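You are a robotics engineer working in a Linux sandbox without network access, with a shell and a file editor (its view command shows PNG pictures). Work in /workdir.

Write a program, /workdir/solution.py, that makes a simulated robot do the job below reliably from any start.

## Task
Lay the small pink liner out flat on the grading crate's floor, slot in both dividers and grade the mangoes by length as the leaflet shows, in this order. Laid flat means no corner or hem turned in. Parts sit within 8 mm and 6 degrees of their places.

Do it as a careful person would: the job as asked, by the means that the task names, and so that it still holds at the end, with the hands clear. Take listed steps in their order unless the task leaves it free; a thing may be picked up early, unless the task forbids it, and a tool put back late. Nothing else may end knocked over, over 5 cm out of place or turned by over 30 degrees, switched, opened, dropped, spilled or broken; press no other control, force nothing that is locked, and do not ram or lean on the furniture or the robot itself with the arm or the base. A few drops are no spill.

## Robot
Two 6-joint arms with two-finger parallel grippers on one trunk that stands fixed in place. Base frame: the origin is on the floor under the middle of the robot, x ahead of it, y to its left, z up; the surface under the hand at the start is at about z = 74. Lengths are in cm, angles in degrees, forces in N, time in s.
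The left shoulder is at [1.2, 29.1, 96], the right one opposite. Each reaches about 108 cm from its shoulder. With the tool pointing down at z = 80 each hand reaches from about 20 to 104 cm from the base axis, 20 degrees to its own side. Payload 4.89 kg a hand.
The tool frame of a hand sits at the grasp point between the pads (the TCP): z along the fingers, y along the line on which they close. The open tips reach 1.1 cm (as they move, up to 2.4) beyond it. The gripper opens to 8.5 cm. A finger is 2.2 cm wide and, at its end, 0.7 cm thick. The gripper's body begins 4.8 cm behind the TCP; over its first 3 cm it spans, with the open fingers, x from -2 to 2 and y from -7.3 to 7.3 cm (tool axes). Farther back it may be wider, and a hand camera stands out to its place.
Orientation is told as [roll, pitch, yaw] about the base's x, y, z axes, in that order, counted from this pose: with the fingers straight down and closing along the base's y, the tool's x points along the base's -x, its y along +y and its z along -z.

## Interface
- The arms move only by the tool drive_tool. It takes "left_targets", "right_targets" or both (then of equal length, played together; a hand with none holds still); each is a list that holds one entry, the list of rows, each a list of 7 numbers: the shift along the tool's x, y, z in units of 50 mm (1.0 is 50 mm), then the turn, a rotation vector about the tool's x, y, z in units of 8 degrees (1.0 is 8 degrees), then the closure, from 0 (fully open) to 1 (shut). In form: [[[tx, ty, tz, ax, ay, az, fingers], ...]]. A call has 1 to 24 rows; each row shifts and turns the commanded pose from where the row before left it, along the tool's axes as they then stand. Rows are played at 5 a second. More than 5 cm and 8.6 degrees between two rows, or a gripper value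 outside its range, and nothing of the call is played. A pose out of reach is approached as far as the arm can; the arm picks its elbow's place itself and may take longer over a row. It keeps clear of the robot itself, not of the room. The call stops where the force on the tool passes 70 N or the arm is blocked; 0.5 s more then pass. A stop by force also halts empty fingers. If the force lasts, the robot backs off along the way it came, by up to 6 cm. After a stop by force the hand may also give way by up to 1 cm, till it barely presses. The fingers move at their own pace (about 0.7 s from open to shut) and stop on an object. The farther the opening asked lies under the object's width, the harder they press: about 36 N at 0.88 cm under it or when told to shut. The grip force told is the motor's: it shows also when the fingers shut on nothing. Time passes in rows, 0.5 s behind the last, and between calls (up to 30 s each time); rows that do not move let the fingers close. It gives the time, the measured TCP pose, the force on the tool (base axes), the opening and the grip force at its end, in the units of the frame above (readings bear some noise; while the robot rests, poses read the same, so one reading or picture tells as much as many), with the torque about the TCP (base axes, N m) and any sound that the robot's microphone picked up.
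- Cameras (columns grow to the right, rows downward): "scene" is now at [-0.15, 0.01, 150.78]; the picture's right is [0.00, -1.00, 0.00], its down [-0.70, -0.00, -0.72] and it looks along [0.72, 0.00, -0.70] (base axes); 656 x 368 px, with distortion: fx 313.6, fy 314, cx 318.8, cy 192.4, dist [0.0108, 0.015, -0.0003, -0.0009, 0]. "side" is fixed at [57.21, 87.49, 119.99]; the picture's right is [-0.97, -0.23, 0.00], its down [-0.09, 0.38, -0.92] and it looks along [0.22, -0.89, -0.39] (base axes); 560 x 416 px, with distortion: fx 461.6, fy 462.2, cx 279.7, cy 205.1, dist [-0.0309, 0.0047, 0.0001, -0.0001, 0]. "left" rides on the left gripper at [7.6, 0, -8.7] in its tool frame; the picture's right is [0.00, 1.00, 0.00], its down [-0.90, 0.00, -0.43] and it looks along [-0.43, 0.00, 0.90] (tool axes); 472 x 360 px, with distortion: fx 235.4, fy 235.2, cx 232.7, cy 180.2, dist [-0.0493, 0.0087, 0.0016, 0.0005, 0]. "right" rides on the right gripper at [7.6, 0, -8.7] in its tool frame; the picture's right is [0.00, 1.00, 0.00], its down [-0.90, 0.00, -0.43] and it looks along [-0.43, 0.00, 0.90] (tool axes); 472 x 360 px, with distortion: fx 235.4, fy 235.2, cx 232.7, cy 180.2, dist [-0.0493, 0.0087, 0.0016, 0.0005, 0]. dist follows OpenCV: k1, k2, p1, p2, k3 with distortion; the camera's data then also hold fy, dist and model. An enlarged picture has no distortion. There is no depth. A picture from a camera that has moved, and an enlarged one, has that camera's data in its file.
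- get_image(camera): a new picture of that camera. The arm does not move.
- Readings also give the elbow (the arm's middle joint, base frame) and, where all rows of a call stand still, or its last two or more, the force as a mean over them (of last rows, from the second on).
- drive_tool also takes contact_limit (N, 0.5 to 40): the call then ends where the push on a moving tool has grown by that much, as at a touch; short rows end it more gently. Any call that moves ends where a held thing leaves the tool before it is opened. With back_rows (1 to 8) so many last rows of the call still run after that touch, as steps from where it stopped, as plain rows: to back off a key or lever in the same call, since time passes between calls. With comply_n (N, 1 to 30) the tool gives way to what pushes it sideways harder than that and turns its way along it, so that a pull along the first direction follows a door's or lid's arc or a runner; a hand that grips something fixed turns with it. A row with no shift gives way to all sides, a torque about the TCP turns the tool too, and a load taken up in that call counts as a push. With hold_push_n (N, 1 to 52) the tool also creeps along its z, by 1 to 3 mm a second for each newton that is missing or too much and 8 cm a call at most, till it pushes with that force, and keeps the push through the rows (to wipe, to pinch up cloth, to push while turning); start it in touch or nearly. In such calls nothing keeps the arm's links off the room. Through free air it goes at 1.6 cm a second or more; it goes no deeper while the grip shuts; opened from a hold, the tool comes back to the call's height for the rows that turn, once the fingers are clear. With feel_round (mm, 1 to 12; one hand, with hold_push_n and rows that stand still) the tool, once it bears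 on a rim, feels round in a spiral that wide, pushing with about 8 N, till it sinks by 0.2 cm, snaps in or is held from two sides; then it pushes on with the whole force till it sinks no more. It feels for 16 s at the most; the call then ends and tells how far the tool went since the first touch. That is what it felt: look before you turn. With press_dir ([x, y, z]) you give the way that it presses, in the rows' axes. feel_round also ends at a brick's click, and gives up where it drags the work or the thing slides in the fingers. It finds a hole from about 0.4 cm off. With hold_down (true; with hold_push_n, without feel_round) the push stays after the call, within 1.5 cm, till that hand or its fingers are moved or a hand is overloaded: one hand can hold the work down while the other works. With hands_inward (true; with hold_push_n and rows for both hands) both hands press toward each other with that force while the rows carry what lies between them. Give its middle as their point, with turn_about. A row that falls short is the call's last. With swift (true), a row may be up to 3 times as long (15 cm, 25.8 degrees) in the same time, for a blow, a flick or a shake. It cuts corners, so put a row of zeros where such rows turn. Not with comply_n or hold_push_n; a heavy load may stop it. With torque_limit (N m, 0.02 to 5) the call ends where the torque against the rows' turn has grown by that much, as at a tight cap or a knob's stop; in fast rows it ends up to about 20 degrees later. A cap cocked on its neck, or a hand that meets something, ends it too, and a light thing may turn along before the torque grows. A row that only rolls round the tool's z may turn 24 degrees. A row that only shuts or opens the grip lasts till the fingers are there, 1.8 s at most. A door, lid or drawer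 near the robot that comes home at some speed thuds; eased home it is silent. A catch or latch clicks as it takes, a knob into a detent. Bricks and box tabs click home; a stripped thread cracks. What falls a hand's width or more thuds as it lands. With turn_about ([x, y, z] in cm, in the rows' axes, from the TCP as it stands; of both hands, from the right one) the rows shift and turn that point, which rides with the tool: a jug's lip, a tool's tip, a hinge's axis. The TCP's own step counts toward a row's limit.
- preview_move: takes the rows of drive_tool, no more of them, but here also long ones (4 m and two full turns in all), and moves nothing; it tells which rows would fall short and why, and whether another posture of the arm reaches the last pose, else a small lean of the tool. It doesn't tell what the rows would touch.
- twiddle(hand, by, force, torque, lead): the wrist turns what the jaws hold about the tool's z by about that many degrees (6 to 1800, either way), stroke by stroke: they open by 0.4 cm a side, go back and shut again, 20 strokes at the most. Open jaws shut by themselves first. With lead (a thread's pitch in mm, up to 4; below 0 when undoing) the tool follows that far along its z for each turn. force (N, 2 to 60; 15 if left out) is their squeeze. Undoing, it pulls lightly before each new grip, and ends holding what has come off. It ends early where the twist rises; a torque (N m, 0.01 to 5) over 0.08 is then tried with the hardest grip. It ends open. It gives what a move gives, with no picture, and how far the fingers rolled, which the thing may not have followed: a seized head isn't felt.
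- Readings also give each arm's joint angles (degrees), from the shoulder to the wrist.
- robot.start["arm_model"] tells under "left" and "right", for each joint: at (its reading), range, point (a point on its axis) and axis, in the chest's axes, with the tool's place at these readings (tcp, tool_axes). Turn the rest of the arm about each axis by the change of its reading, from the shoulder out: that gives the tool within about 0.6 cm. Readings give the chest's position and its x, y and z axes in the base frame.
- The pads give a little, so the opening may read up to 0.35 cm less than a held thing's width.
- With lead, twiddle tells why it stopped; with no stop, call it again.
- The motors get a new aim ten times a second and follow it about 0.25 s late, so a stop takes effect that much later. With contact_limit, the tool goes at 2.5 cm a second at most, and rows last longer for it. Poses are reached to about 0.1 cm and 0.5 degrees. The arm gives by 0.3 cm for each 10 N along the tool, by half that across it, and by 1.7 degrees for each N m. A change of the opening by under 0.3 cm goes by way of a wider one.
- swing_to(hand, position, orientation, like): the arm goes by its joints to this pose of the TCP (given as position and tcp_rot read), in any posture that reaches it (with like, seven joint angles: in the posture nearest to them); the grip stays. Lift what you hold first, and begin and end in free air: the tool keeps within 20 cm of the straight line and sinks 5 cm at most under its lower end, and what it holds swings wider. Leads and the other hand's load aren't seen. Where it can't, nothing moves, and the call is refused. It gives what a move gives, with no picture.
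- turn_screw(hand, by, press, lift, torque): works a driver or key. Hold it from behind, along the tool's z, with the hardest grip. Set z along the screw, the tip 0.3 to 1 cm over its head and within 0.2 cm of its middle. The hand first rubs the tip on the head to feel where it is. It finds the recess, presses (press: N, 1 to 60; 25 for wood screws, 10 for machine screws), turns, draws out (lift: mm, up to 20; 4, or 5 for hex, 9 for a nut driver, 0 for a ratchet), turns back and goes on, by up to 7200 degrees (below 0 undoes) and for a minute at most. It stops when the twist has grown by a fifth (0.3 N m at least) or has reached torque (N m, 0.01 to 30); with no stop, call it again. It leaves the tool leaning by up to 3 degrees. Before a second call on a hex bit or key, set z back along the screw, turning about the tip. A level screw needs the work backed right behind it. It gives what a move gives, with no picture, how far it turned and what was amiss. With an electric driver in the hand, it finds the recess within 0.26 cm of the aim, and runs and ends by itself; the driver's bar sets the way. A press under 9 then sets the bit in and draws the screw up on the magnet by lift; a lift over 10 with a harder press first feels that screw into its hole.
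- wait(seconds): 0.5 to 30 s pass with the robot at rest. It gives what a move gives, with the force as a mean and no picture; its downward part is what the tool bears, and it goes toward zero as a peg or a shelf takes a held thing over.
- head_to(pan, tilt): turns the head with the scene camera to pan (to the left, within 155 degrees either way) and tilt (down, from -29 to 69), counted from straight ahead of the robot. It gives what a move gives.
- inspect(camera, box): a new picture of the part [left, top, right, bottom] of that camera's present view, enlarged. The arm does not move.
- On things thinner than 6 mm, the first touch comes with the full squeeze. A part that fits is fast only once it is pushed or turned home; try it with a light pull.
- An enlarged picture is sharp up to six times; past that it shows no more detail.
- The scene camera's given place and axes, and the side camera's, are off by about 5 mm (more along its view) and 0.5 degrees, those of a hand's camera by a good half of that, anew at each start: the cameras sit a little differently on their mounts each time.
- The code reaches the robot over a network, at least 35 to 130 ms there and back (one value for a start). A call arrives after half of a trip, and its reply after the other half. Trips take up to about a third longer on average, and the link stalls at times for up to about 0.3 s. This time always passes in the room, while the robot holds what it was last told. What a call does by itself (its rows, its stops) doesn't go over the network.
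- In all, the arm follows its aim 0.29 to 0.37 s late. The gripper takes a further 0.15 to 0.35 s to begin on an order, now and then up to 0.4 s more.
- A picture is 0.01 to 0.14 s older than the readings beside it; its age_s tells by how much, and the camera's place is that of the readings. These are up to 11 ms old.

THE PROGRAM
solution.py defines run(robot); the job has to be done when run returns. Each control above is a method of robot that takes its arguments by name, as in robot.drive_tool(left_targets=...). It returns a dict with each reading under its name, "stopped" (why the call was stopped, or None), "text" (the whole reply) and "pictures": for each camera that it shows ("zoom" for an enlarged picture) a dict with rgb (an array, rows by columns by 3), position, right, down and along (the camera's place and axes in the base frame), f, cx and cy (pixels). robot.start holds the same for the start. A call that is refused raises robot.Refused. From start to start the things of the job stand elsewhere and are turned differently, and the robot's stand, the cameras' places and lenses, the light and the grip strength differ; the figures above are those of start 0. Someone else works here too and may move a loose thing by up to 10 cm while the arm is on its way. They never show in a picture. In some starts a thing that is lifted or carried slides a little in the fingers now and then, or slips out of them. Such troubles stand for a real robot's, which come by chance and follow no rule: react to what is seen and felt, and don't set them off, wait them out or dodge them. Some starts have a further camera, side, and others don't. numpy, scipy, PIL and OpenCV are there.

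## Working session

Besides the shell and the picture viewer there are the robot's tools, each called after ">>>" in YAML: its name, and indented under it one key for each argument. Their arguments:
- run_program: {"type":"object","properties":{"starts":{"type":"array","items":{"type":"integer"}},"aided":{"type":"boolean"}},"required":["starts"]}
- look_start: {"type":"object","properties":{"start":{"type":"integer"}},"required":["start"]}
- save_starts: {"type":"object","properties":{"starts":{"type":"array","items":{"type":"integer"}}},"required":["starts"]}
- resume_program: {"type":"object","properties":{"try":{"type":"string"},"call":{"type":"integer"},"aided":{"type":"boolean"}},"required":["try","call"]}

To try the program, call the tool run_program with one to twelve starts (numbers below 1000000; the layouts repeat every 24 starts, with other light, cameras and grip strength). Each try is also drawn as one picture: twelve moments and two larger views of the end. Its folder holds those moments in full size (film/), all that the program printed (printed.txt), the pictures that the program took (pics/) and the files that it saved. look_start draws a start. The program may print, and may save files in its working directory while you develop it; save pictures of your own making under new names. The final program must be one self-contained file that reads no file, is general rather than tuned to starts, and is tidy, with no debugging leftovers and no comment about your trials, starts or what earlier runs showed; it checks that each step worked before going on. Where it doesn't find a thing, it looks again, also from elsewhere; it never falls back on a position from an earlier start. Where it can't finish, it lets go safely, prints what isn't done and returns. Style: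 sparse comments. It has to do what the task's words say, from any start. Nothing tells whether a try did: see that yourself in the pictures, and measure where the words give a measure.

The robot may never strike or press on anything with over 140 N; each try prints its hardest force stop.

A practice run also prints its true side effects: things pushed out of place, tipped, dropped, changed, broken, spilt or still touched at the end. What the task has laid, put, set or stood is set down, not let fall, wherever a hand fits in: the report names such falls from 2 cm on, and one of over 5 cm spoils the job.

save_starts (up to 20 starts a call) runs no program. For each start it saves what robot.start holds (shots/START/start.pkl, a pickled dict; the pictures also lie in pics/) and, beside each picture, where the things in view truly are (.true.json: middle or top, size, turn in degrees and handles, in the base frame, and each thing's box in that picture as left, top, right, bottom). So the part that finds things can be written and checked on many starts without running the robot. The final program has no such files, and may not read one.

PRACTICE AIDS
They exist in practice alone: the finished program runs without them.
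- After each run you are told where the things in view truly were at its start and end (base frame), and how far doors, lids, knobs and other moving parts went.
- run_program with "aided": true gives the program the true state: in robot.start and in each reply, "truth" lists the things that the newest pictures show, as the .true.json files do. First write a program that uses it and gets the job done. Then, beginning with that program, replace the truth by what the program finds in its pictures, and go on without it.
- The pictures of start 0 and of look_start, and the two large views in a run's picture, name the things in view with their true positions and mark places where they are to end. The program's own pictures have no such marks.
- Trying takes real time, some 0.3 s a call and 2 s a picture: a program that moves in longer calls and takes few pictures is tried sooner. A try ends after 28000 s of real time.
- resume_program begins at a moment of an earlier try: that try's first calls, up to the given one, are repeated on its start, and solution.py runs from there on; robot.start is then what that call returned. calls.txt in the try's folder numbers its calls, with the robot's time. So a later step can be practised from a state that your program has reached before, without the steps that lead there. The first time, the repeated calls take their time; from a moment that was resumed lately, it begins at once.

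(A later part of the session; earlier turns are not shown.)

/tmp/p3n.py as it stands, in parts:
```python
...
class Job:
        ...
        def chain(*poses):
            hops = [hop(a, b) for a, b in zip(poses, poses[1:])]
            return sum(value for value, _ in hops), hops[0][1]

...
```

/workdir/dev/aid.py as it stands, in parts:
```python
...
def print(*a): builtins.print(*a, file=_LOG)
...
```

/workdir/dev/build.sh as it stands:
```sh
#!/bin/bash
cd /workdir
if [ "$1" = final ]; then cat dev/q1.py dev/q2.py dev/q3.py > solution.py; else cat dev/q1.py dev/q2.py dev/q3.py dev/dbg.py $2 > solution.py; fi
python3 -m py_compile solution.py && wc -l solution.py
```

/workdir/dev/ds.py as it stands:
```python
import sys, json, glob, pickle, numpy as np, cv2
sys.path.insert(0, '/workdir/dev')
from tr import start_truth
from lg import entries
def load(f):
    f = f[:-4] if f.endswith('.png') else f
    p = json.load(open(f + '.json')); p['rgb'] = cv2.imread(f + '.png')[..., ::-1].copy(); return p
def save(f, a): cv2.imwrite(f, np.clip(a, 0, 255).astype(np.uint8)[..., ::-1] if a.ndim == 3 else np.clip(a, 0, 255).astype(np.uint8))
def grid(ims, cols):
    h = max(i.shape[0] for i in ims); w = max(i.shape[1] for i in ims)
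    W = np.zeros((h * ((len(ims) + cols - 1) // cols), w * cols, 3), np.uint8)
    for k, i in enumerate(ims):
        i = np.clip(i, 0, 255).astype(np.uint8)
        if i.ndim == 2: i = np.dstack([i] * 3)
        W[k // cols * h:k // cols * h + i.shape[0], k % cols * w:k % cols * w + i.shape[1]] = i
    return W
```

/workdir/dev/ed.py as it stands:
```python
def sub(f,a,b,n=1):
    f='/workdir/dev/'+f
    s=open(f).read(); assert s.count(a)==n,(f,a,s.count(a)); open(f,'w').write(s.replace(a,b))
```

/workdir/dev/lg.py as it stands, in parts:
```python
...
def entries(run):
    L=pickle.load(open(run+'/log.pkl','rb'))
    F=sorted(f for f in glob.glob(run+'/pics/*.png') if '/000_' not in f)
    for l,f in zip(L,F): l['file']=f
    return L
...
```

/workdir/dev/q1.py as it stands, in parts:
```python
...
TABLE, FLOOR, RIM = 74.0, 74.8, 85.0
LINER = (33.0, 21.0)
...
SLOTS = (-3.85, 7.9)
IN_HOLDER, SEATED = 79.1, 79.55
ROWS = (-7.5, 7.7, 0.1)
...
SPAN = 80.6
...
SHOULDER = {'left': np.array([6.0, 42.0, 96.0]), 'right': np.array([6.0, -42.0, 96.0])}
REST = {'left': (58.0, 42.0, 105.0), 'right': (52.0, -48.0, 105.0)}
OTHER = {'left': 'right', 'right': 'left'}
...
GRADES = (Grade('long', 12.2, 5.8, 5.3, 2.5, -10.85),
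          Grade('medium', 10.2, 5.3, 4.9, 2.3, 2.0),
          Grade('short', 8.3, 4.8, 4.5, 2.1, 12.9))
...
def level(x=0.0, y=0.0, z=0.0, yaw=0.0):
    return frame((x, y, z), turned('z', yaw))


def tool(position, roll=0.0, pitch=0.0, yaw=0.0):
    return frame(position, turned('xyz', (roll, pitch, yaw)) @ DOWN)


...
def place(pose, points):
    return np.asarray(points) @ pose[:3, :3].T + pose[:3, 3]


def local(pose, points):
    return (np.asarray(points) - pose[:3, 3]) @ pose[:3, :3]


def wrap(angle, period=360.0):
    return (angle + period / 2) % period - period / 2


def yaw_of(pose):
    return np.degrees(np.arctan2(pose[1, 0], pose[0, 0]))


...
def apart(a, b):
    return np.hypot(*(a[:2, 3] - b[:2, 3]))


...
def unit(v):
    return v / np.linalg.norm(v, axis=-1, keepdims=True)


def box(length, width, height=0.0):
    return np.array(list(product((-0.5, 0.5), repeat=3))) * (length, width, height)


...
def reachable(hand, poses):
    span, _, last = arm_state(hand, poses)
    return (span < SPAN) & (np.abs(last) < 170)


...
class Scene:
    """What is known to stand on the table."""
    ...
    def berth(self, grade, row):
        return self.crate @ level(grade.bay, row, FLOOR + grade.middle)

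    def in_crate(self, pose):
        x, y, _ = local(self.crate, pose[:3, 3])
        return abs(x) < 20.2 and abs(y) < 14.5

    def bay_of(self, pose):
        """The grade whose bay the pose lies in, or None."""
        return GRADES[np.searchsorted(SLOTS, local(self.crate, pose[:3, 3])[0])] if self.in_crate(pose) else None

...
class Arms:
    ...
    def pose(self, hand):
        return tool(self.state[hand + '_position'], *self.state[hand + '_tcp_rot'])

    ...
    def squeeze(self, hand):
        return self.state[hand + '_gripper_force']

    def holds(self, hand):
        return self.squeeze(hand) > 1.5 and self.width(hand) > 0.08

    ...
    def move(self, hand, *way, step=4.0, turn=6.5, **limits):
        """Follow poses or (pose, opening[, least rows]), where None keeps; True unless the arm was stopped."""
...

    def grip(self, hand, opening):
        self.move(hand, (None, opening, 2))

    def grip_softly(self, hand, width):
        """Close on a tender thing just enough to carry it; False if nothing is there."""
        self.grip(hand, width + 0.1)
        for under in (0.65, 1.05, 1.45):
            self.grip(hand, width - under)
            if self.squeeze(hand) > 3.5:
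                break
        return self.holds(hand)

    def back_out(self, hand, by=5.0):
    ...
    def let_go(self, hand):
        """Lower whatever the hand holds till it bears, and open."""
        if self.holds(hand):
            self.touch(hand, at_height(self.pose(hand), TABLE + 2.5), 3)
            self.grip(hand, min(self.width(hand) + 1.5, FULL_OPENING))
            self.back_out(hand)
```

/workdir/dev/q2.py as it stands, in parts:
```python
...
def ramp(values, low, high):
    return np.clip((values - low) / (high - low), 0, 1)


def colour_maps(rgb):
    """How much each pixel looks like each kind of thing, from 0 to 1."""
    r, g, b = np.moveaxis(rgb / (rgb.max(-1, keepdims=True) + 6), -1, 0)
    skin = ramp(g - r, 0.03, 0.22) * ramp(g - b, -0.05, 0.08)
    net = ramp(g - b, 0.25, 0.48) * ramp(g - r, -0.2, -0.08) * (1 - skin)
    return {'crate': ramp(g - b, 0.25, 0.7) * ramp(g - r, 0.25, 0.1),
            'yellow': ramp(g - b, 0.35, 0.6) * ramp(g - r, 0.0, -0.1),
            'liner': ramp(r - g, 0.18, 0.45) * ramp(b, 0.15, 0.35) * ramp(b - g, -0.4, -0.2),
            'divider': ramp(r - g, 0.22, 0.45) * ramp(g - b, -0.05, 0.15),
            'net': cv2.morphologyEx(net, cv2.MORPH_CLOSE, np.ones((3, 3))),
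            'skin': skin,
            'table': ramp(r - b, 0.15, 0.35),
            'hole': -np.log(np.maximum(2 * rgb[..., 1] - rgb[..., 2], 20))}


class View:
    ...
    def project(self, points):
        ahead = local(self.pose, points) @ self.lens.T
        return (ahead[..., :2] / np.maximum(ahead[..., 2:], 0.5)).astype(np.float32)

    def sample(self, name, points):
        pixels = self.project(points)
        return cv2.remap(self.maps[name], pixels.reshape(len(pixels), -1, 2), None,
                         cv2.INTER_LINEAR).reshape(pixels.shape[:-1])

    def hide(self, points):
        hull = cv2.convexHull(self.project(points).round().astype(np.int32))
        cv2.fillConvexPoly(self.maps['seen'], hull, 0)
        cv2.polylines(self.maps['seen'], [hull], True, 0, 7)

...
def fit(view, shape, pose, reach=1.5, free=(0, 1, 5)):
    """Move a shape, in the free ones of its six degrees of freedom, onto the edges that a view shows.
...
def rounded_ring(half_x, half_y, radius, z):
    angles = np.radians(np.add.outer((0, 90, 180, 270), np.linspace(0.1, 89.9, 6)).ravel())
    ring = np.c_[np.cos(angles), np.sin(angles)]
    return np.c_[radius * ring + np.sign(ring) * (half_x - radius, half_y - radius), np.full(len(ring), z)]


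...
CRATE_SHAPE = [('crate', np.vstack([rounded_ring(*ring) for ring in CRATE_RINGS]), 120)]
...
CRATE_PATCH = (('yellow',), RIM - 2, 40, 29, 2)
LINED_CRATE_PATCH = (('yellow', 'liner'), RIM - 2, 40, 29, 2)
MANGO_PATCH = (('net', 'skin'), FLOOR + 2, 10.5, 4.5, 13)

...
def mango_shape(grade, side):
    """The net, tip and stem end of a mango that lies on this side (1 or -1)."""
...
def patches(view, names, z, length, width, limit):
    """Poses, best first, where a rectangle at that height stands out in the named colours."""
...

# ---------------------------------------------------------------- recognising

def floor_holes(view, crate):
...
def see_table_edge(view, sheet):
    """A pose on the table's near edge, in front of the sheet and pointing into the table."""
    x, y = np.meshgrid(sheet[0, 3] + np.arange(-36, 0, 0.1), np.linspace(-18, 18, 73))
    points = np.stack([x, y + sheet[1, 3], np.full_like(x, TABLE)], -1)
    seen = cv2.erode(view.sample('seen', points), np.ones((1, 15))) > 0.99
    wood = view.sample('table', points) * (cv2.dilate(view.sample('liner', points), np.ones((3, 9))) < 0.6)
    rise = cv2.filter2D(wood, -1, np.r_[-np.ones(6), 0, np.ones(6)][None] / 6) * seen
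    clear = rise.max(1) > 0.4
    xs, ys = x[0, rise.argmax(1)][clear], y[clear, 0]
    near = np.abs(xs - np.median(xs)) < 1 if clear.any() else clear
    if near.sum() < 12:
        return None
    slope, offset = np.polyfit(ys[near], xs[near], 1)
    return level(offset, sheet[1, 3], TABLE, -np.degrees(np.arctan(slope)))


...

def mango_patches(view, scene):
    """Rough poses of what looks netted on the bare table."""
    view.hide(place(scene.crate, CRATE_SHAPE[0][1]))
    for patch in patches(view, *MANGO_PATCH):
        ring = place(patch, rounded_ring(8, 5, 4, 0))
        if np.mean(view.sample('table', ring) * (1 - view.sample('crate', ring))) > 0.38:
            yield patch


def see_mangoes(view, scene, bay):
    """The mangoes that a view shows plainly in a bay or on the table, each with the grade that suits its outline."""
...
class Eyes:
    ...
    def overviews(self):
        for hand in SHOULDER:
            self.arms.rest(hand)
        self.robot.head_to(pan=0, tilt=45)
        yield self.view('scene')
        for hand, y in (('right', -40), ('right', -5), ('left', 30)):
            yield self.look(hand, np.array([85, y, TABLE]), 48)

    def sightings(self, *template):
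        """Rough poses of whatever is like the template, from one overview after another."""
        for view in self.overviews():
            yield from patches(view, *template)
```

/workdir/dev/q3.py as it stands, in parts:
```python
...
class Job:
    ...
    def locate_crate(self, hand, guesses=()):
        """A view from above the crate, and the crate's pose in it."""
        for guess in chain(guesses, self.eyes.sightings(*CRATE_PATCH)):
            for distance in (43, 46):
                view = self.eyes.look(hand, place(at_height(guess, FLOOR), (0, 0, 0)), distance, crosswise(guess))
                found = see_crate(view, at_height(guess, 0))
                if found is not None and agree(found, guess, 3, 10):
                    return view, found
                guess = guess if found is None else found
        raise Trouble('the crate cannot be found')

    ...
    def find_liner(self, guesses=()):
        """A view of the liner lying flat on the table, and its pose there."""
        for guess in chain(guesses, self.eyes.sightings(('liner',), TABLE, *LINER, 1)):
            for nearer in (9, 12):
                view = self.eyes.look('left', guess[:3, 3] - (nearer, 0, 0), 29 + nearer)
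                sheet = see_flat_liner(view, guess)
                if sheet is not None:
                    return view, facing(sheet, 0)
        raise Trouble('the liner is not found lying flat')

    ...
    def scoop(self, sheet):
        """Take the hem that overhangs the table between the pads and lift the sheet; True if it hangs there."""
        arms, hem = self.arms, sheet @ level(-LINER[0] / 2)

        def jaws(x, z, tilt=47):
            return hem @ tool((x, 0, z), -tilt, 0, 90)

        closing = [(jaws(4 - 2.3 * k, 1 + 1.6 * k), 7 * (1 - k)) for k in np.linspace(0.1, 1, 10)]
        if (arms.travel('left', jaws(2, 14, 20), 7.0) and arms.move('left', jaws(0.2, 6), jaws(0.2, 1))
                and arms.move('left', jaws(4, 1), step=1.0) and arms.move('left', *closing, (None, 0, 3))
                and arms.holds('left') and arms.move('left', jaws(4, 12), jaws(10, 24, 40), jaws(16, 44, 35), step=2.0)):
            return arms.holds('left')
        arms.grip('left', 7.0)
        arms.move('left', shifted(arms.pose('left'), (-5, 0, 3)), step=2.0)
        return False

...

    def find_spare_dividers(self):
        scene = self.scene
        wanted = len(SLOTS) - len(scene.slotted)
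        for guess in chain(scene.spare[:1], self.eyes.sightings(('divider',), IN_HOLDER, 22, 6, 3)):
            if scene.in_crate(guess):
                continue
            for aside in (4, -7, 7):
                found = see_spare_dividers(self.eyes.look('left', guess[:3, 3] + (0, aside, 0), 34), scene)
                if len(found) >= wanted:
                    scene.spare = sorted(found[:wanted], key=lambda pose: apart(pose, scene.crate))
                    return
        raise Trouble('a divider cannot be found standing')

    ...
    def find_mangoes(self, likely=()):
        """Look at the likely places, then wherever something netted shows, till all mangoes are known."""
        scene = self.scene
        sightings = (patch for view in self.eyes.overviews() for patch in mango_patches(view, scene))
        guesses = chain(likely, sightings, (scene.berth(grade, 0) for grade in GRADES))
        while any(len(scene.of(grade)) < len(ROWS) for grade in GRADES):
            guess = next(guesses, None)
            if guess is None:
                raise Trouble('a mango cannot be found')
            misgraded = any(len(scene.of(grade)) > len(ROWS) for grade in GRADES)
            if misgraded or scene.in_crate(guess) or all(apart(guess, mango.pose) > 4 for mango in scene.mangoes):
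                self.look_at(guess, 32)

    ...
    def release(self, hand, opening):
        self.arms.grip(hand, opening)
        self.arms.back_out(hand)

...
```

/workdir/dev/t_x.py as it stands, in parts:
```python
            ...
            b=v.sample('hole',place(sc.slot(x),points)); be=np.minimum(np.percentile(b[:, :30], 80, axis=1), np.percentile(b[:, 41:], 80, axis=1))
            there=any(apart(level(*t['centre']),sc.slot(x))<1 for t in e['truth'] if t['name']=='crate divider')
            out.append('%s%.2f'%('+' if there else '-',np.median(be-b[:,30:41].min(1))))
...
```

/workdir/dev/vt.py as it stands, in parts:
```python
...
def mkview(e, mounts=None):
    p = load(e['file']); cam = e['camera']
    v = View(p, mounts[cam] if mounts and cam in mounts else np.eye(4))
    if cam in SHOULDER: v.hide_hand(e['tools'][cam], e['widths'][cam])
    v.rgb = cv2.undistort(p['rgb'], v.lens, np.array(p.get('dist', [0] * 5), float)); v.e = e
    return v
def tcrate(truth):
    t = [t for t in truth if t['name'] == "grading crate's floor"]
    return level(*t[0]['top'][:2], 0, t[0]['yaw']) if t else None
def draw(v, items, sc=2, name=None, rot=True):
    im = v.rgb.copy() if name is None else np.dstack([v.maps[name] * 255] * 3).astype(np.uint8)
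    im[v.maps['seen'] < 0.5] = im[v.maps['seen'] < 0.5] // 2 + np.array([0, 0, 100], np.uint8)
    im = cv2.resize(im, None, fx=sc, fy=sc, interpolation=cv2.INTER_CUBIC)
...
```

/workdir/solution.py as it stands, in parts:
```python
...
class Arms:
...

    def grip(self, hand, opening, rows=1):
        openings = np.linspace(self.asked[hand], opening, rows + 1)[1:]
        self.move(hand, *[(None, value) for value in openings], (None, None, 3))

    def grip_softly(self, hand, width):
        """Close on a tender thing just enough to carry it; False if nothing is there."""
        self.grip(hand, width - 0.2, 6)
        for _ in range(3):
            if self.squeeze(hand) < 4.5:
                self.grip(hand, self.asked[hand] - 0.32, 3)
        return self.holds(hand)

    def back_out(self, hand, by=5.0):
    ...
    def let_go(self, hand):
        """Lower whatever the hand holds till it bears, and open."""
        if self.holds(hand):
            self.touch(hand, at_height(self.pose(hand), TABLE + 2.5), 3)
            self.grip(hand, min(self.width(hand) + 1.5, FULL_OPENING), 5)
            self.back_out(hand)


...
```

```bash
cd /workdir/dev; python3 - <<'E'
from ed import sub
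sub('q1.py', """    def grip(self, hand, opening, rows=1):
        openings = np.linspace(self.asked[hand], opening, rows + 1)[1:]
        self.move(hand, *[(None, value) for value in openings], (None, None, 3))

    def grip_softly(self, hand, width):
        \"\"\"Close on a tender thing just enough to carry it; False if nothing is there.\"\"\"
        self.grip(hand, width - 0.2, 6)
        for _ in range(3):
            if self.squeeze(hand) < 4.5:
                self.grip(hand, self.asked[hand] - 0.32, 3)
        return self.holds(hand)
""", """    def grip(self, hand, opening):
        self.move(hand, (None, opening, 2))

    def grip_softly(self, hand, width):
        \"\"\"Close on a tender thing just enough to carry it; False if nothing is there.\"\"\"
        self.grip(hand, width + 0.1)
        for under in (0.65, 1.05, 1.45):
            self.grip(hand, width - under)
            if self.squeeze(hand) > 3.5:
                break
        return self.holds(hand)
""")
sub('q1.py', "FULL_OPENING), 5)", "FULL_OPENING))")
sub('q3.py', "arms.grip('left', 7.0, 3)", "arms.grip('left', 7.0)")
sub('q3.py', "self.arms.grip(hand, opening, 5)", "self.arms.grip(hand, opening)")
E
cd ..; f(){ grep -v "fit look_into_bay\|touch take_mango\|touch \"stopped" runs/031_start$1/log.txt | cut -c1-${2:-210}; }; echo == 17; f 17 | tail -42 | head -30; echo == 16; f 16 | tail -32
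```

```text
== 17
 1016 c390 p69 see_mangoes med(92 -43) e[-0.0 0.1 0 t6] sho(85 -38) e[0.1 0.0 0 t16]
 1016 CARRY medium (91.94 -43.05 76.3 -171.9) -> (84.08 -5.03 77.1 -90.0) right -0.28 [  0.   0. 180.] call 390
 1022   fit take_mango sup 0.60 seen 1.00 shift 0.09 turn -0.5
 1033   ! right call 395 grip 'stopped in row 6 (right hand): the held thing left the tool; the commanded pose is now the measured one'  [91.91, -42.94, 77.08] [-0.5, 0.6, 0.2]
 1035 c396 p70 grip_softly (True, 'w 4.71 of 5.3', 8.9)
 1048 c400 p70 touch set_down left 0.24 F [-0.5, -0.1, 0.6]
 1061 c405 p71 see_mangoes med<-0.09 -7.57 1.1> e[0.0 -0.1 0 t6] med<0.15 7.66 1.2> e[0.1 0.0 0 t19] med<0.40 -0.76 -3.0> e[0.1 -0.2 -3 t16]
 1061 CARRY medium (83.22 -5.43 77.1 -93.1) -> (84.08 -5.03 77.1 -90.0) right -0.55 [ -6.   8. 180.] call 405
 1070   fit take_mango sup 0.25 seen 1.00 shift 0.44 turn 4.9
 1084 c412 p72 grip_softly (True, 'w 4.82 of 5.3', 13.0)
 1086 c414 p72 touch set_down left 0.18 F [0.0, -0.5, 1.4]
 1099 c419 p73 see_mangoes med<0.11 -8.51 -2.4> e[0.0 -0.1 -1 t16] med<0.15 7.69 1.4> e[0.1 0.1 0 t19] med<-0.03 -0.00 -3.1> e[0.1 -0.2 -3 t14]
 1099 CARRY medium (83.98 -5.00 77.1 -93.1) -> (89.44 -48.98 76.3 146.9) right -2.28 [  0.   0. 180.] call 419
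 1110   fit take_mango sup 0.40 seen 1.00 shift 0.38 turn 4.3
 1119 c425 p74 grip_softly (True, 'w 4.93 of 5.3', 5.2)
 1135 c430 p74 touch set_down left 0.12 F [0.2, 0.3, -0.6]
 1147 c435 p75 see_mangoes med(90 -49) e[0.1 0.0 -2 t16] sho(85 -38) e[0.1 0.0 -0 t16]
 1147 CARRY medium (75.46 -5.13 77.1 -92.4) -> (76.48 -5.03 77.1 -90.0) right -1.51 [ -6.  24. 180.] call 435
 1155   fit take_mango sup 0.27 seen 1.00 shift 0.27 turn 2.5
 1167 c441 p76 grip_softly (True, 'w 4.70 of 5.3', 7.9)
 1170 c443 p76 touch set_down left 0.15 F [-0.9, -0.4, 3.2]
 1182 c448 p77 see_mangoes med<0.16 7.71 1.1> e[0.1 0.1 0 t19] med<-0.06 -7.72 -1.8> e[0.1 -0.1 0 t15]
 1192 c451 p78 see_mangoes med(90 -49) e[0.1 0.0 -2 t16] sho(85 -38) e[0.1 0.1 -1 t16]
 1192 CARRY medium (89.62 -48.99 76.3 147.4) -> (84.08 -5.03 77.1 -90.0) right -0.28 [  0.   0. 180.] call 451
 1201   fit take_mango sup 0.59 seen 1.00 shift 0.11 turn 1.3
 1213 c458 p79 grip_softly (True, 'w 4.78 of 5.3', 10.3)
 1228 c463 p79 touch set_down left 0.14 F [0.1, 0.1, -0.8]
 1241 c468 p80 see_mangoes med<-0.08 -7.73 -2.2> e[0.1 -0.2 -0 t15] med<0.15 7.65 1.2> e[0.1 0.0 0 t19] med<0.08 -0.06 -0.5> e[0.1 -0.3 -4 t14]
 1248 c470 p81 see_mangoes sho(71 -49) e[0.0 0.0 -0 t16]
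 1248 CARRY short (71.38 -48.60 76.1 171.0) -> (76.47 -15.93 76.9 -90.0) right -0.44 [  0.  16. 180.] call 470
== 16
  895 c354 p67 grip_softly (True, 'w 4.13 of 4.8', 5.3)
  898 c356 p67 touch set_down left 0.08 F [0.3, -0.1, 1.2]
  910 c361 p68 see_mangoes sho<0.07 8.03 -0.0> e[0.0 0.1 -0 t14] sho<-0.28 -7.29 -7.9> e[0.1 -0.1 -6 t6]
  910 CARRY short (67.43 3.04 76.9 172.8) -> (67.15 3.24 76.9 -179.3) right -0.43 [  0.  16. 180.] call 361
  919   fit take_mango sup 0.42 seen 1.00 shift 0.42 turn 5.5
  932 c368 p69 grip_softly (True, 'w 4.18 of 4.8', 6.9)
  934 c370 p69 touch set_down left 0.21 F [-0.8, 0.0, 1.4]
  947 c375 p70 see_mangoes sho<0.07 8.03 -1.1> e[0.0 0.1 -1 t14] sho<-0.23 -7.56 1.2> e[-0.0 -0.2 -5 t7]
  960 c379 p71 see_mangoes sho(102 -28) e[-0.0 0.0 -1 t16]
  960 CARRY short (102.20 -27.99 76.1 -33.6) -> (92.93 -28.30 76.1 26.4) right -0.67 [-24.   0.  -0.] call 379
  966   fit take_mango sup 0.52 seen 1.00 shift 0.08 turn 2.4
  974 c383 p72 grip_softly (True, 'w 4.75 of 4.8', 5.1)
  987 c387 p72 touch set_down left 0.14 F [-0.3, -0.6, -0.3]
  997 c392 p73 see_mangoes sho(93 -28) e[0.0 0.1 -1 t16]
  999 c394 p74 see_mangoes sho(93 -28) e[0.0 0.0 -0 t16]
  999 CARRY short (92.99 -28.35 76.1 27.5) -> (67.25 -4.36 76.9 -179.3) right -0.30 [  0.   0. 180.] call 394
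 1012   fit take_mango sup 0.65 seen 1.00 shift 0.07 turn 0.3
 1022 c401 p75 grip_softly (True, 'w 4.60 of 4.8', 11.7)
 1038 c406 p75 touch set_down left 0.12 F [-0.4, -0.5, 0.7]
 1050 c411 p76 see_mangoes sho<0.08 8.00 -0.0> e[0.0 0.1 -0 t14] sho<0.23 0.18 -8.7> e[0.1 -0.1 -3 t14] sho<-0.22 -7.53 1.6> e[0.0 -0.2 -5 t7]
 1050 CARRY short (67.01 -4.44 76.9 172.0) -> (67.25 -4.36 76.9 -179.3) right -0.26 [  0.   0. 180.] call 411
 1060   fit take_mango sup 0.53 seen 1.00 shift 0.15 turn 3.9
 1067   ! right call 416 grip 'stopped in row 9 (right hand): the held thing left the tool; the commanded pose is now the measured one'  [66.93, -4.42, 77.57] [-0.4, 0.3, 1.2]
 1069 c417 p77 grip_softly (True, 'w 4.54 of 4.8', 9.1)
 1072 c419 p77 touch set_down left 0.09 F [-0.6, 0.4, 1.0]
 1083 c424 p78 see_mangoes sho<0.03 7.95 0.3> e[0.1 0.0 0 t14]
 1085 c426 p79 see_mangoes sho<0.07 7.98 -0.7> e[0.1 0.0 -1 t14]
 1087 c428 p80 see_mangoes sho<0.03 7.97 0.5> e[0.1 0.0 0 t14]
 1118 c444 p85 see_mangoes lon<-0.05 7.69 1.2> e[0.1 0.0 1 t5] lon<-0.00 -7.68 -1.3> e[0.0 -0.1 -1 t5] lon<-0.04 -0.11 0.1> e[0.1 -0.2 -0 t5]
 1120 c446 p86 see_mangoes med<-0.30 7.74 -2.2> e[0.1 0.1 -0 t17] med<-0.04 -7.59 0.1> e[0.0 -0.1 -1 t6] med<0.12 0.04 -1.6> e[0.1 -0.0 -2 t6]
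 1122 c448 p87 see_mangoes sho<0.02 7.97 0.2> e[0.1 0.0 -0 t14]
 1133 END
```

```bash
cd /workdir; grep -v "fit look_into_bay\|touch take_mango\|touch \"stopped" runs/031_start17/log.txt | tail -13 | cut -c1-200; cat > dev/t_bay.py <<'E'
import sys; sys.path.insert(0,'dev')
from vt import *
np.set_printoptions(linewidth=200,suppress=True,precision=1)
ims=[]
for a in sys.argv[1:]:
    r,i=a.split(':'); e=entries('runs/'+r)[int(i)]; v=mkview(e,e.get('mounts')); items=[]; out=[]
    for t in e['truth']:
        if 'mango' not in t['name']: continue
        g=[g for g in GRADES if t['name'].startswith(g.name)][0]; P=level(*t['centre'],t['yaw'])
        if np.abs(v.project(P[:3,3][None])[0]-(236,180)).max()>150: continue
        f=fit(v,mango_shape(g,1),P); items+=[(place(f.pose,p),(255,0,0)) for _,p,_ in mango_shape(g,1)]
        out.append('%s t%d s%.2f e%s %.0f'%(g.name[:3],t['tilt'],f.support,local(P,f.pose[:3,3])[:2],wrap(yaw_of(f.pose)-t['yaw'])))
    print(a,e['tag'],' | '.join(out))
    ims.append(draw(v,items,2,rot=False)[120:660,200:760])
while len(ims)%3: ims.append(ims[0]*0)
save('dev/m.png',np.vstack([np.hstack(ims[i:i+3]) for i in range(0,len(ims),3)]))
E
python3 dev/t_bay.py 031_start16:70 031_start16:76 031_start16:78
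```

```text
 1248 CARRY short (71.38 -48.60 76.1 171.0) -> (76.47 -15.93 76.9 -90.0) right -0.44 [  0.  16. 180.] call 470
 1251   fit take_mango sup 0.63 seen 1.00 shift 0.11 turn -0.3
 1262 c475 p82 grip_softly (True, 'w 4.40 of 4.8', 5.2)
 1266   ! right call 477 travel 'stopped in row 12 (right hand): the held thing left the tool; the commanded pose is now the measured one'  [73.58, -37.23, 92.18] [0.3, -0.1, -0.4]
 1266 CARRY FAILED
 1269 c479 p83 see_crate (83.97 -3.03 0.0 -89.9) err[-0.07 0.07 0.00 0.1]  sup 0.82 seen 0.82
 1273 c481 p84 see_mangoes 
 1275 c483 p85 see_mangoes sho(85 -37) e[0.0 -0.0 0 t16]
 1277 c485 p86 see_mangoes 
 1299 c498 p91 see_mangoes lon<0.14 -7.83 -1.5> e[0.1 -0.3 -2 t18] lon<0.10 -0.22 -1.5> e[0.2 -0.2 -2 t17] lon<-0.42 7.65 -1.4> e[0.1 -0.1 1 t15]
 1302 c500 p92 see_mangoes med<-0.06 -7.71 -2.8> e[0.1 -0.1 -1 t15] med<0.16 7.68 1.2> e[0.1 0.1 0 t19] med<0.09 -0.03 -0.5> e[0.1 -0.3 -4 t14]
 1304 c502 p93 see_mangoes 
 1311 END
031_start16:70 look_into_bay sho t7 s0.57 e[-0.  -0.2] -5 | sho t14 s0.71 e[0.  0.1] -2
031_start16:76 look_into_bay sho t14 s0.67 e[ 0.1 -0.1] -3 | sho t7 s0.57 e[ 0.  -0.2] -4 | sho t14 s0.74 e[0.  0.1] -0
031_start16:78 look_into_bay sho t17 s0.61 e[ 0.1 -0.1] -5 | sho t7 s0.58 e[-0.  -0.2] -4 | sho t14 s0.74 e[0.1 0. ] -1
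```

View /workdir/dev/m.png

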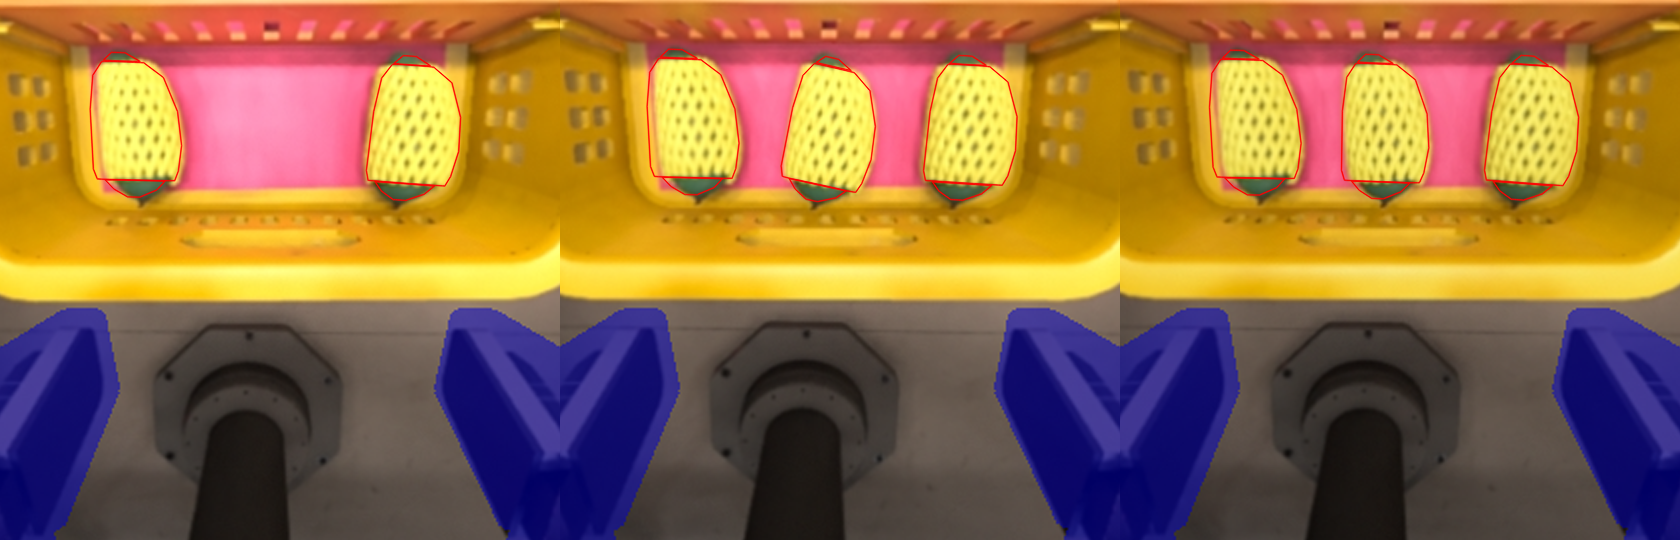

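```bash
cd /workdir; cat > dev/t_dv.py <<'E'
import sys; sys.path.insert(0,'dev')
from vt import *
np.set_printoptions(linewidth=200,suppress=True,precision=1)
ims=[]
for s in (21,17,13,6):
    E=entries('runs/031_start%d'%s); k=[i for i,e in enumerate(E) if e['tag']=='find_spare_dividers'][0]; e=E[k-1]; v=mkview(e)
    print(s,k,e['tag'],[p[:2,3] for p in patches(v,('divider',),IN_HOLDER,22,6,3)],[t['centre'] for t in e['truth'] if t['name']=='crate divider'])
    ims.append(np.hstack([draw(v,[],2)[160:460,250:950],draw(v,[],2,'divider')[160:460,250:950]]))
save('dev/m.png',np.vstack(ims))
E
python3 dev/t_dv.py; grep -c "see_spare_dividers" runs/031_start*/log.txt
```

```text
21 17 overviews [array([111.5,  62.5]), array([ 51. , -50.5]), array([125.,  71.])] [[89.5, 25.7, 79.1], [89.5, 22.1, 79.1]]
17 17 overviews [array([88.5, 23.5]), array([100.,   5.]), array([ 55.5, -51.5])] [[90.5, 24.3, 79.1], [90.5, 20.7, 79.1]]
13 17 overviews [array([87.5, 11.5]), array([ 78.5, -30. ]), array([ 94.5, -29.5])] [[86.7, 12.2, 79.1], [86.0, 8.7, 79.1]]
6 20 overviews [array([84. , 19.5]), array([ 52.5, -54.5]), array([ 93. , -14.5])] [[86.9, 21.8, 79.1], [86.5, 18.2, 79.1]]
runs/031_start1/log.txt:2
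runs/031_start11/log.txt:2
runs/031_start13/log.txt:2
runs/031_start14/log.txt:2
runs/031_start16/log.txt:2
runs/031_start17/log.txt:2
runs/031_start2/log.txt:2
runs/031_start21/log.txt:11
runs/031_start5/log.txt:2
runs/031_start6/log.txt:2
runs/031_start8/log.txt:2
runs/031_start9/log.txt:2
```

View /workdir/dev/m.png

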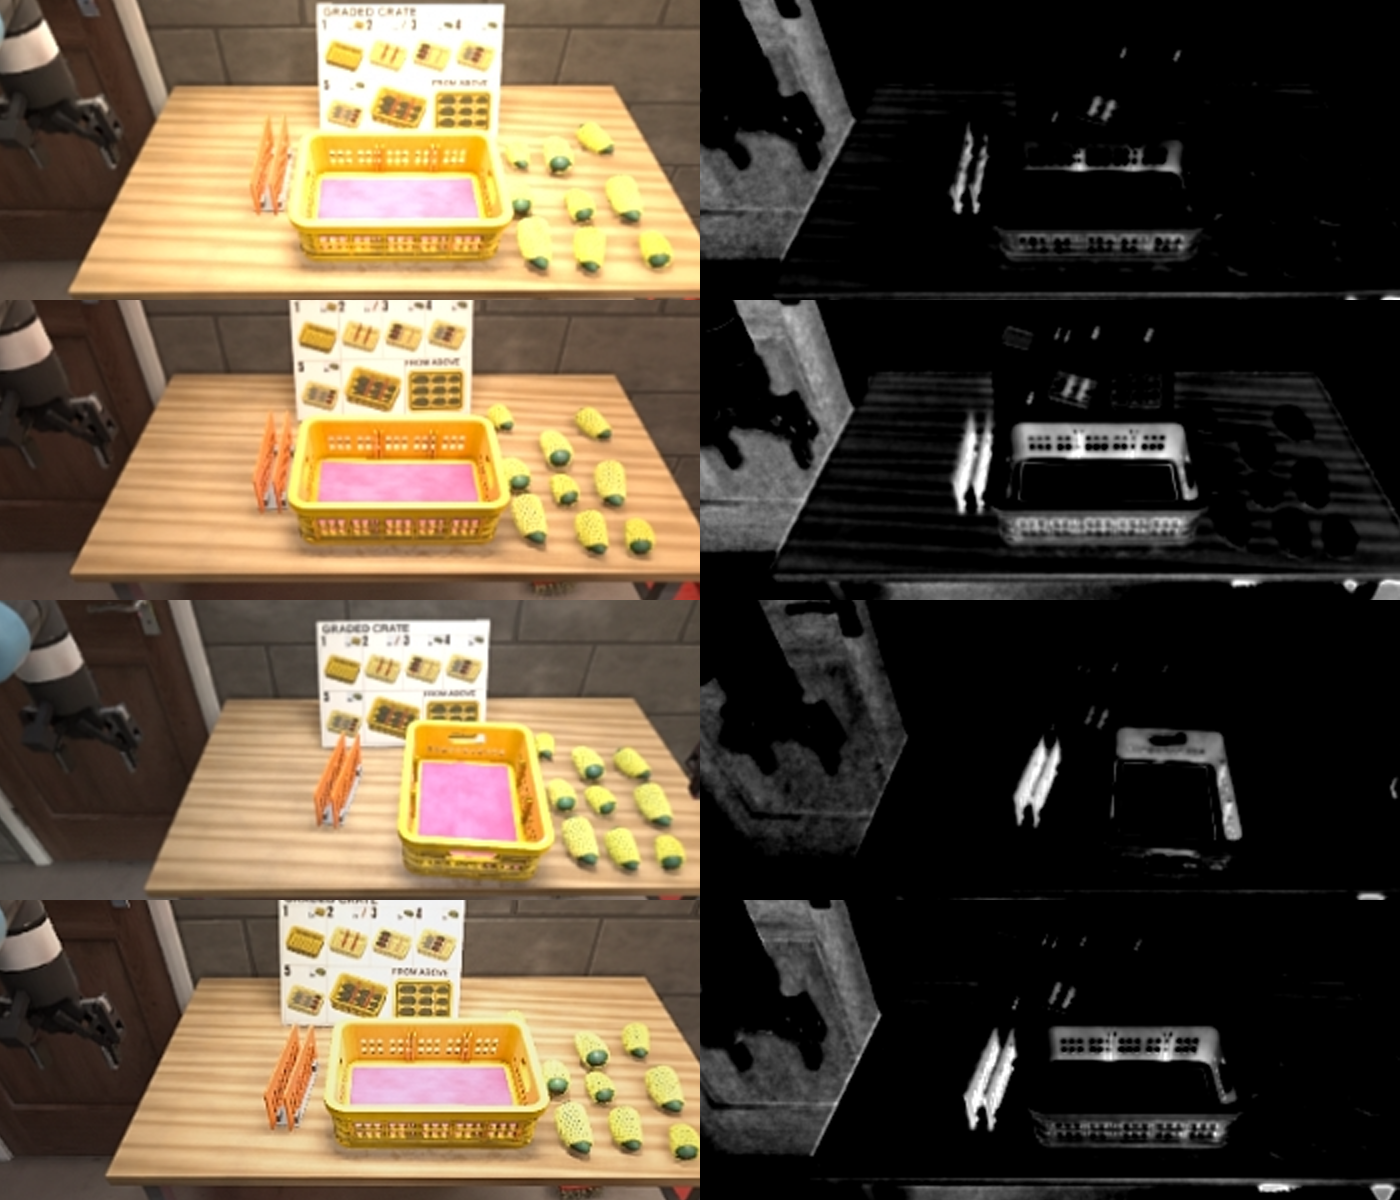

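```bash
cd /workdir/dev; python3 - <<'E'
from ed import sub
sub('q1.py', "REST = {'left': (58.0, 42.0, 105.0), 'right': (52.0, -48.0, 105.0)}", "REST = {'left': (56.0, 48.0, 105.0), 'right': (52.0, -50.0, 105.0)}")
sub('q1.py', """    return (span < SPAN) & (np.abs(last) < 170)
""", """    across = -np.sign(SHOULDER[hand][1]) * poses[..., 1, 3]
    return (span < SPAN) & (np.abs(last) < 170) & (across < 27)
""")
sub('q2.py', """    r, g, b = np.moveaxis(rgb / (rgb.max(-1, keepdims=True) + 6), -1, 0)
""", """    light = rgb.max(-1) + 6
    r, g, b = np.moveaxis(rgb, -1, 0) / light
""")
sub('q2.py', """            'table': ramp(r - b, 0.15, 0.35),
""", """            'warm': ramp(r - b, 0.15, 0.35),
            'wood': ramp(r - b, 0.15, 0.3) * ramp(g - b, 0.5, 0.35) * ramp(light / np.percentile(light, 95), 0.4, 0.55),
""")
sub('q2.py', "wood = view.sample('table', points)", "wood = view.sample('warm', points)")
sub('q2.py', """def mango_patches(view, scene):
    \"\"\"Rough poses of what looks netted on the bare table.\"\"\"
    view.hide(place(scene.crate, CRATE_SHAPE[0][1]))
    for patch in patches(view, *MANGO_PATCH):
        ring = place(patch, rounded_ring(8, 5, 4, 0))
        if np.mean(view.sample('table', ring) * (1 - view.sample('crate', ring))) > 0.38:
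            yield patch


""", "")
sub('q2.py', """# ---------------------------------------------------------------- recognising
""", """def on_table(view, pose, length, width):
    \"\"\"Whether bare wood shows around a rectangle.\"\"\"
    corners = box(length + 6, width + 6)[[0, 2, 6, 4]]
    ring = place(pose, np.linspace(corners, np.roll(corners, 1, 0), 12))
    seen = view.sample('seen', ring)
    return (view.sample('wood', ring) * seen).sum() > 0.38 * max(seen.sum(), 16)


# ---------------------------------------------------------------- recognising
""")
sub('q2.py', """    def sightings(self, *template):
        \"\"\"Rough poses of whatever is like the template, from one overview after another.\"\"\"
        for view in self.overviews():
            yield from patches(view, *template)
""", """    def sightings(self, template, crate=None):
        \"\"\"Rough poses of what is like the template and not in the crate, from one overview after another.\"\"\"
        for view in self.overviews():
            if crate is not None:
                view.hide(place(crate, CRATE_SHAPE[0][1]))
            yield from (pose for pose in patches(view, *template) if on_table(view, pose, *template[2:4]))
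""")
sub('q2.py', "MANGO_PATCH = (", "LINER_PATCH = (('liner',), TABLE, *LINER, 2)\nHOLDER_PATCH = (('divider',), IN_HOLDER, 22, 6, 8)\nMANGO_PATCH = (")
sub('q2.py', """    for patch in patches(view, *MANGO_PATCH):
        if unit(view.eye - patch[:3, 3])[2] < 0.8 or scene.bay_of(patch) is not bay:
            continue
""", """    berths = [scene.berth(bay, row) for row in ROWS] if bay else []
    for patch in patches(view, *MANGO_PATCH) + [mango.pose for mango in scene.mangoes] + berths:
        if (unit(view.eye - patch[:3, 3])[2] < 0.8 or scene.bay_of(patch) is not bay
                or any(apart(other.pose, patch) < 2.5 for other in found)):
            continue
""")
sub('q3.py', "self.eyes.sightings(*CRATE_PATCH)", "self.eyes.sightings(CRATE_PATCH)")
sub('q3.py', "self.eyes.sightings(('liner',), TABLE, *LINER, 1)", "self.eyes.sightings(LINER_PATCH)")
sub('q3.py', """self.eyes.sightings(('divider',), IN_HOLDER, 22, 6, 3)):
            if scene.in_crate(guess):
                continue
""", """self.eyes.sightings(HOLDER_PATCH, scene.crate)):
""")
sub('q3.py', """        sightings = (patch for view in self.eyes.overviews() for patch in mango_patches(view, scene))
        guesses = chain(likely, sightings, (scene.berth(grade, 0) for grade in GRADES))
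""", """        guesses = chain(likely, self.eyes.sightings(MANGO_PATCH, scene.crate), (scene.berth(grade, 0) for grade in GRADES))
""")
E
cd ..; cat > dev/t_sc.py <<'E'
import sys; sys.path.insert(0,'dev')
from vt import *
def val(view,pose,length,width):
    corners = box(length + 6, width + 6)[[0, 2, 6, 4]]
    ring = place(pose, np.linspace(corners, np.roll(corners, 1, 0), 12))
    seen = view.sample('seen', ring)
    return (view.sample('wood', ring) * seen).sum()/max(seen.sum(), 16)
for r in sorted(glob.glob('runs/03[01]_*')):
    E=entries(r); S=[e for e in E if e['tag']=='overviews' and e['camera']=='scene'][:4]; out=[]
    for e,(nm,T) in zip(S,(('floor',CRATE_PATCH),('liner',LINER_PATCH),('crate divider',HOLDER_PATCH),('mango',MANGO_PATCH))):
        v=mkview(e); P=[np.array(t.get('centre',t.get('top'))) for t in e['truth'] if nm in t['name'] and t.get('centre',t.get('top')) is not None]
        if nm in('crate divider','mango'): v.hide(place(tcrate(e['truth']),CRATE_SHAPE[0][1]))
        out.append(' '.join('%s%.0f'%('+' if min([np.hypot(*(p[:2,3]-q[:2])) for q in P] or [99])<(5 if nm=='mango' else 9) else '-',100*val(v,p,*T[2:4])) for p in patches(v,*T)))
    print(r[-2:],' | '.join(out))
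E
python3 dev/t_sc.py
```

```text
t0 +62 -49 | +100 | +95 | +100 +90 +100 +97 +96 +100 +93 +90
t1 +62 -52 | +100 | +96 | +92 +100 +98 +100 +99 +92 +88
11 +58 -48 | +100 | +90 -79 -100 | +88 +99 +92 +85 +100 +93 +96 +98 +98 -76 -62 -54 -88
13 +67 | +100 | +74 | +98 +99 +93 +91 +98 +97 +90 +85 +100 -77
14 +59 -48 | +100 | +98 -30 -100 | +88 +86 +100 +99 +96 +91 +85 +88 +100
16 -58 | +100 |  | +100 +90 +100 +91 +96 +94 +100 +100 +100
17 +70 | +100 -31 | +97 -68 -38 -16 | +100 +84 +100 +100 +93 +82 +83 +96
t2 +68 -55 | +100 | +96 -40 | +92 +98 +96 +86 +99 +99 +98 +96 +100
21 -66 +55 | +100 -33 | -32 -82 -10 +100 | +92 +100 +93 +95 +100 +100 +99 -32 +90
t5 +76 | +100 | +96 -57 -100 | +100 +92 +90 +100 +100 +85 +97 +100 +100
t6 +74 | +99 | +100 -62 | +100 +92 +93 +100 +88 +99 +100 +95
t8 +63 -57 | +100 -29 | +100 -18 -21 | +95 +99 +100 +96 +97 +82 +84 +94 +89 -67
t9 -60 +51 | +96 | +93 | +95 +87 +100 +95 +90 +91 +88 +83 +83
```

```bash
cd /workdir; dev/build.sh; cat > dev/t_q.py <<'E'
import sys; sys.path.insert(0,'dev')
from vt import *
E=entries('runs/031_start16'); C=tcrate(E[2]['truth']); sc=Scene(C,list(SLOTS))
t=time.time(); print([(m.grade.name,m.pose[:2,3].round()) for m in see_mangoes(mkview(E[78],E[78]['mounts']),sc,GRADES[2])],time.time()-t)
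t=time.time(); print([(m.grade.name,m.pose[:2,3].round()) for m in see_mangoes(mkview(E[70],E[70]['mounts']),sc,GRADES[2])],time.time()-t)
print([reachable(h,tool(REST[h])) for h in REST])
E
python3 dev/t_q.py; timeout 400 python3 dev/dry.py 1 13 6 2>&1 | cut -c1-200 | tail -8
```

```text
1342 solution.py
[('short', array([ 67., -12.])), ('short', array([67.,  3.])), ('short', array([67., -4.]))] 0.9896435737609863
[('short', array([ 67., -12.])), ('short', array([67.,  3.]))] 0.46278834342956543
[np.True_, np.True_]
1 D-1.5 D-0.3 | -0.5/0.7 -0.6/0.4 -0.5/0.4 | -0.5/0.6 T-0.8/1.0 -0.5/0.6 T-1.5/0.1 -0.3/0.8 | -0.4/0.7 -0.5/0.5 -0.7/0.3 15s
13 D-inf (-0.6 -0.3) D-0.4 | -0.4/0.7 -0.5/0.5 -0.3/0.5 | -0.4/0.6 -0.7/1.1 -0.4/0.6 -0.3/0.6 | -0.7/0.3 -0.8/0.2 -0.8/0.2 7s
6 D-1.5 D-0.3 | -0.5/0.5 -0.5/0.5 T-0.8/0.6 -0.4/0.6 | -0.5/0.6 T-0.8/0.6 -0.4/0.6 T-0.6/0.9 -0.3/0.8 | -0.4/0.7 -0.5/0.5 T-2.8/-0.1 -0.3/0.8 12s
```

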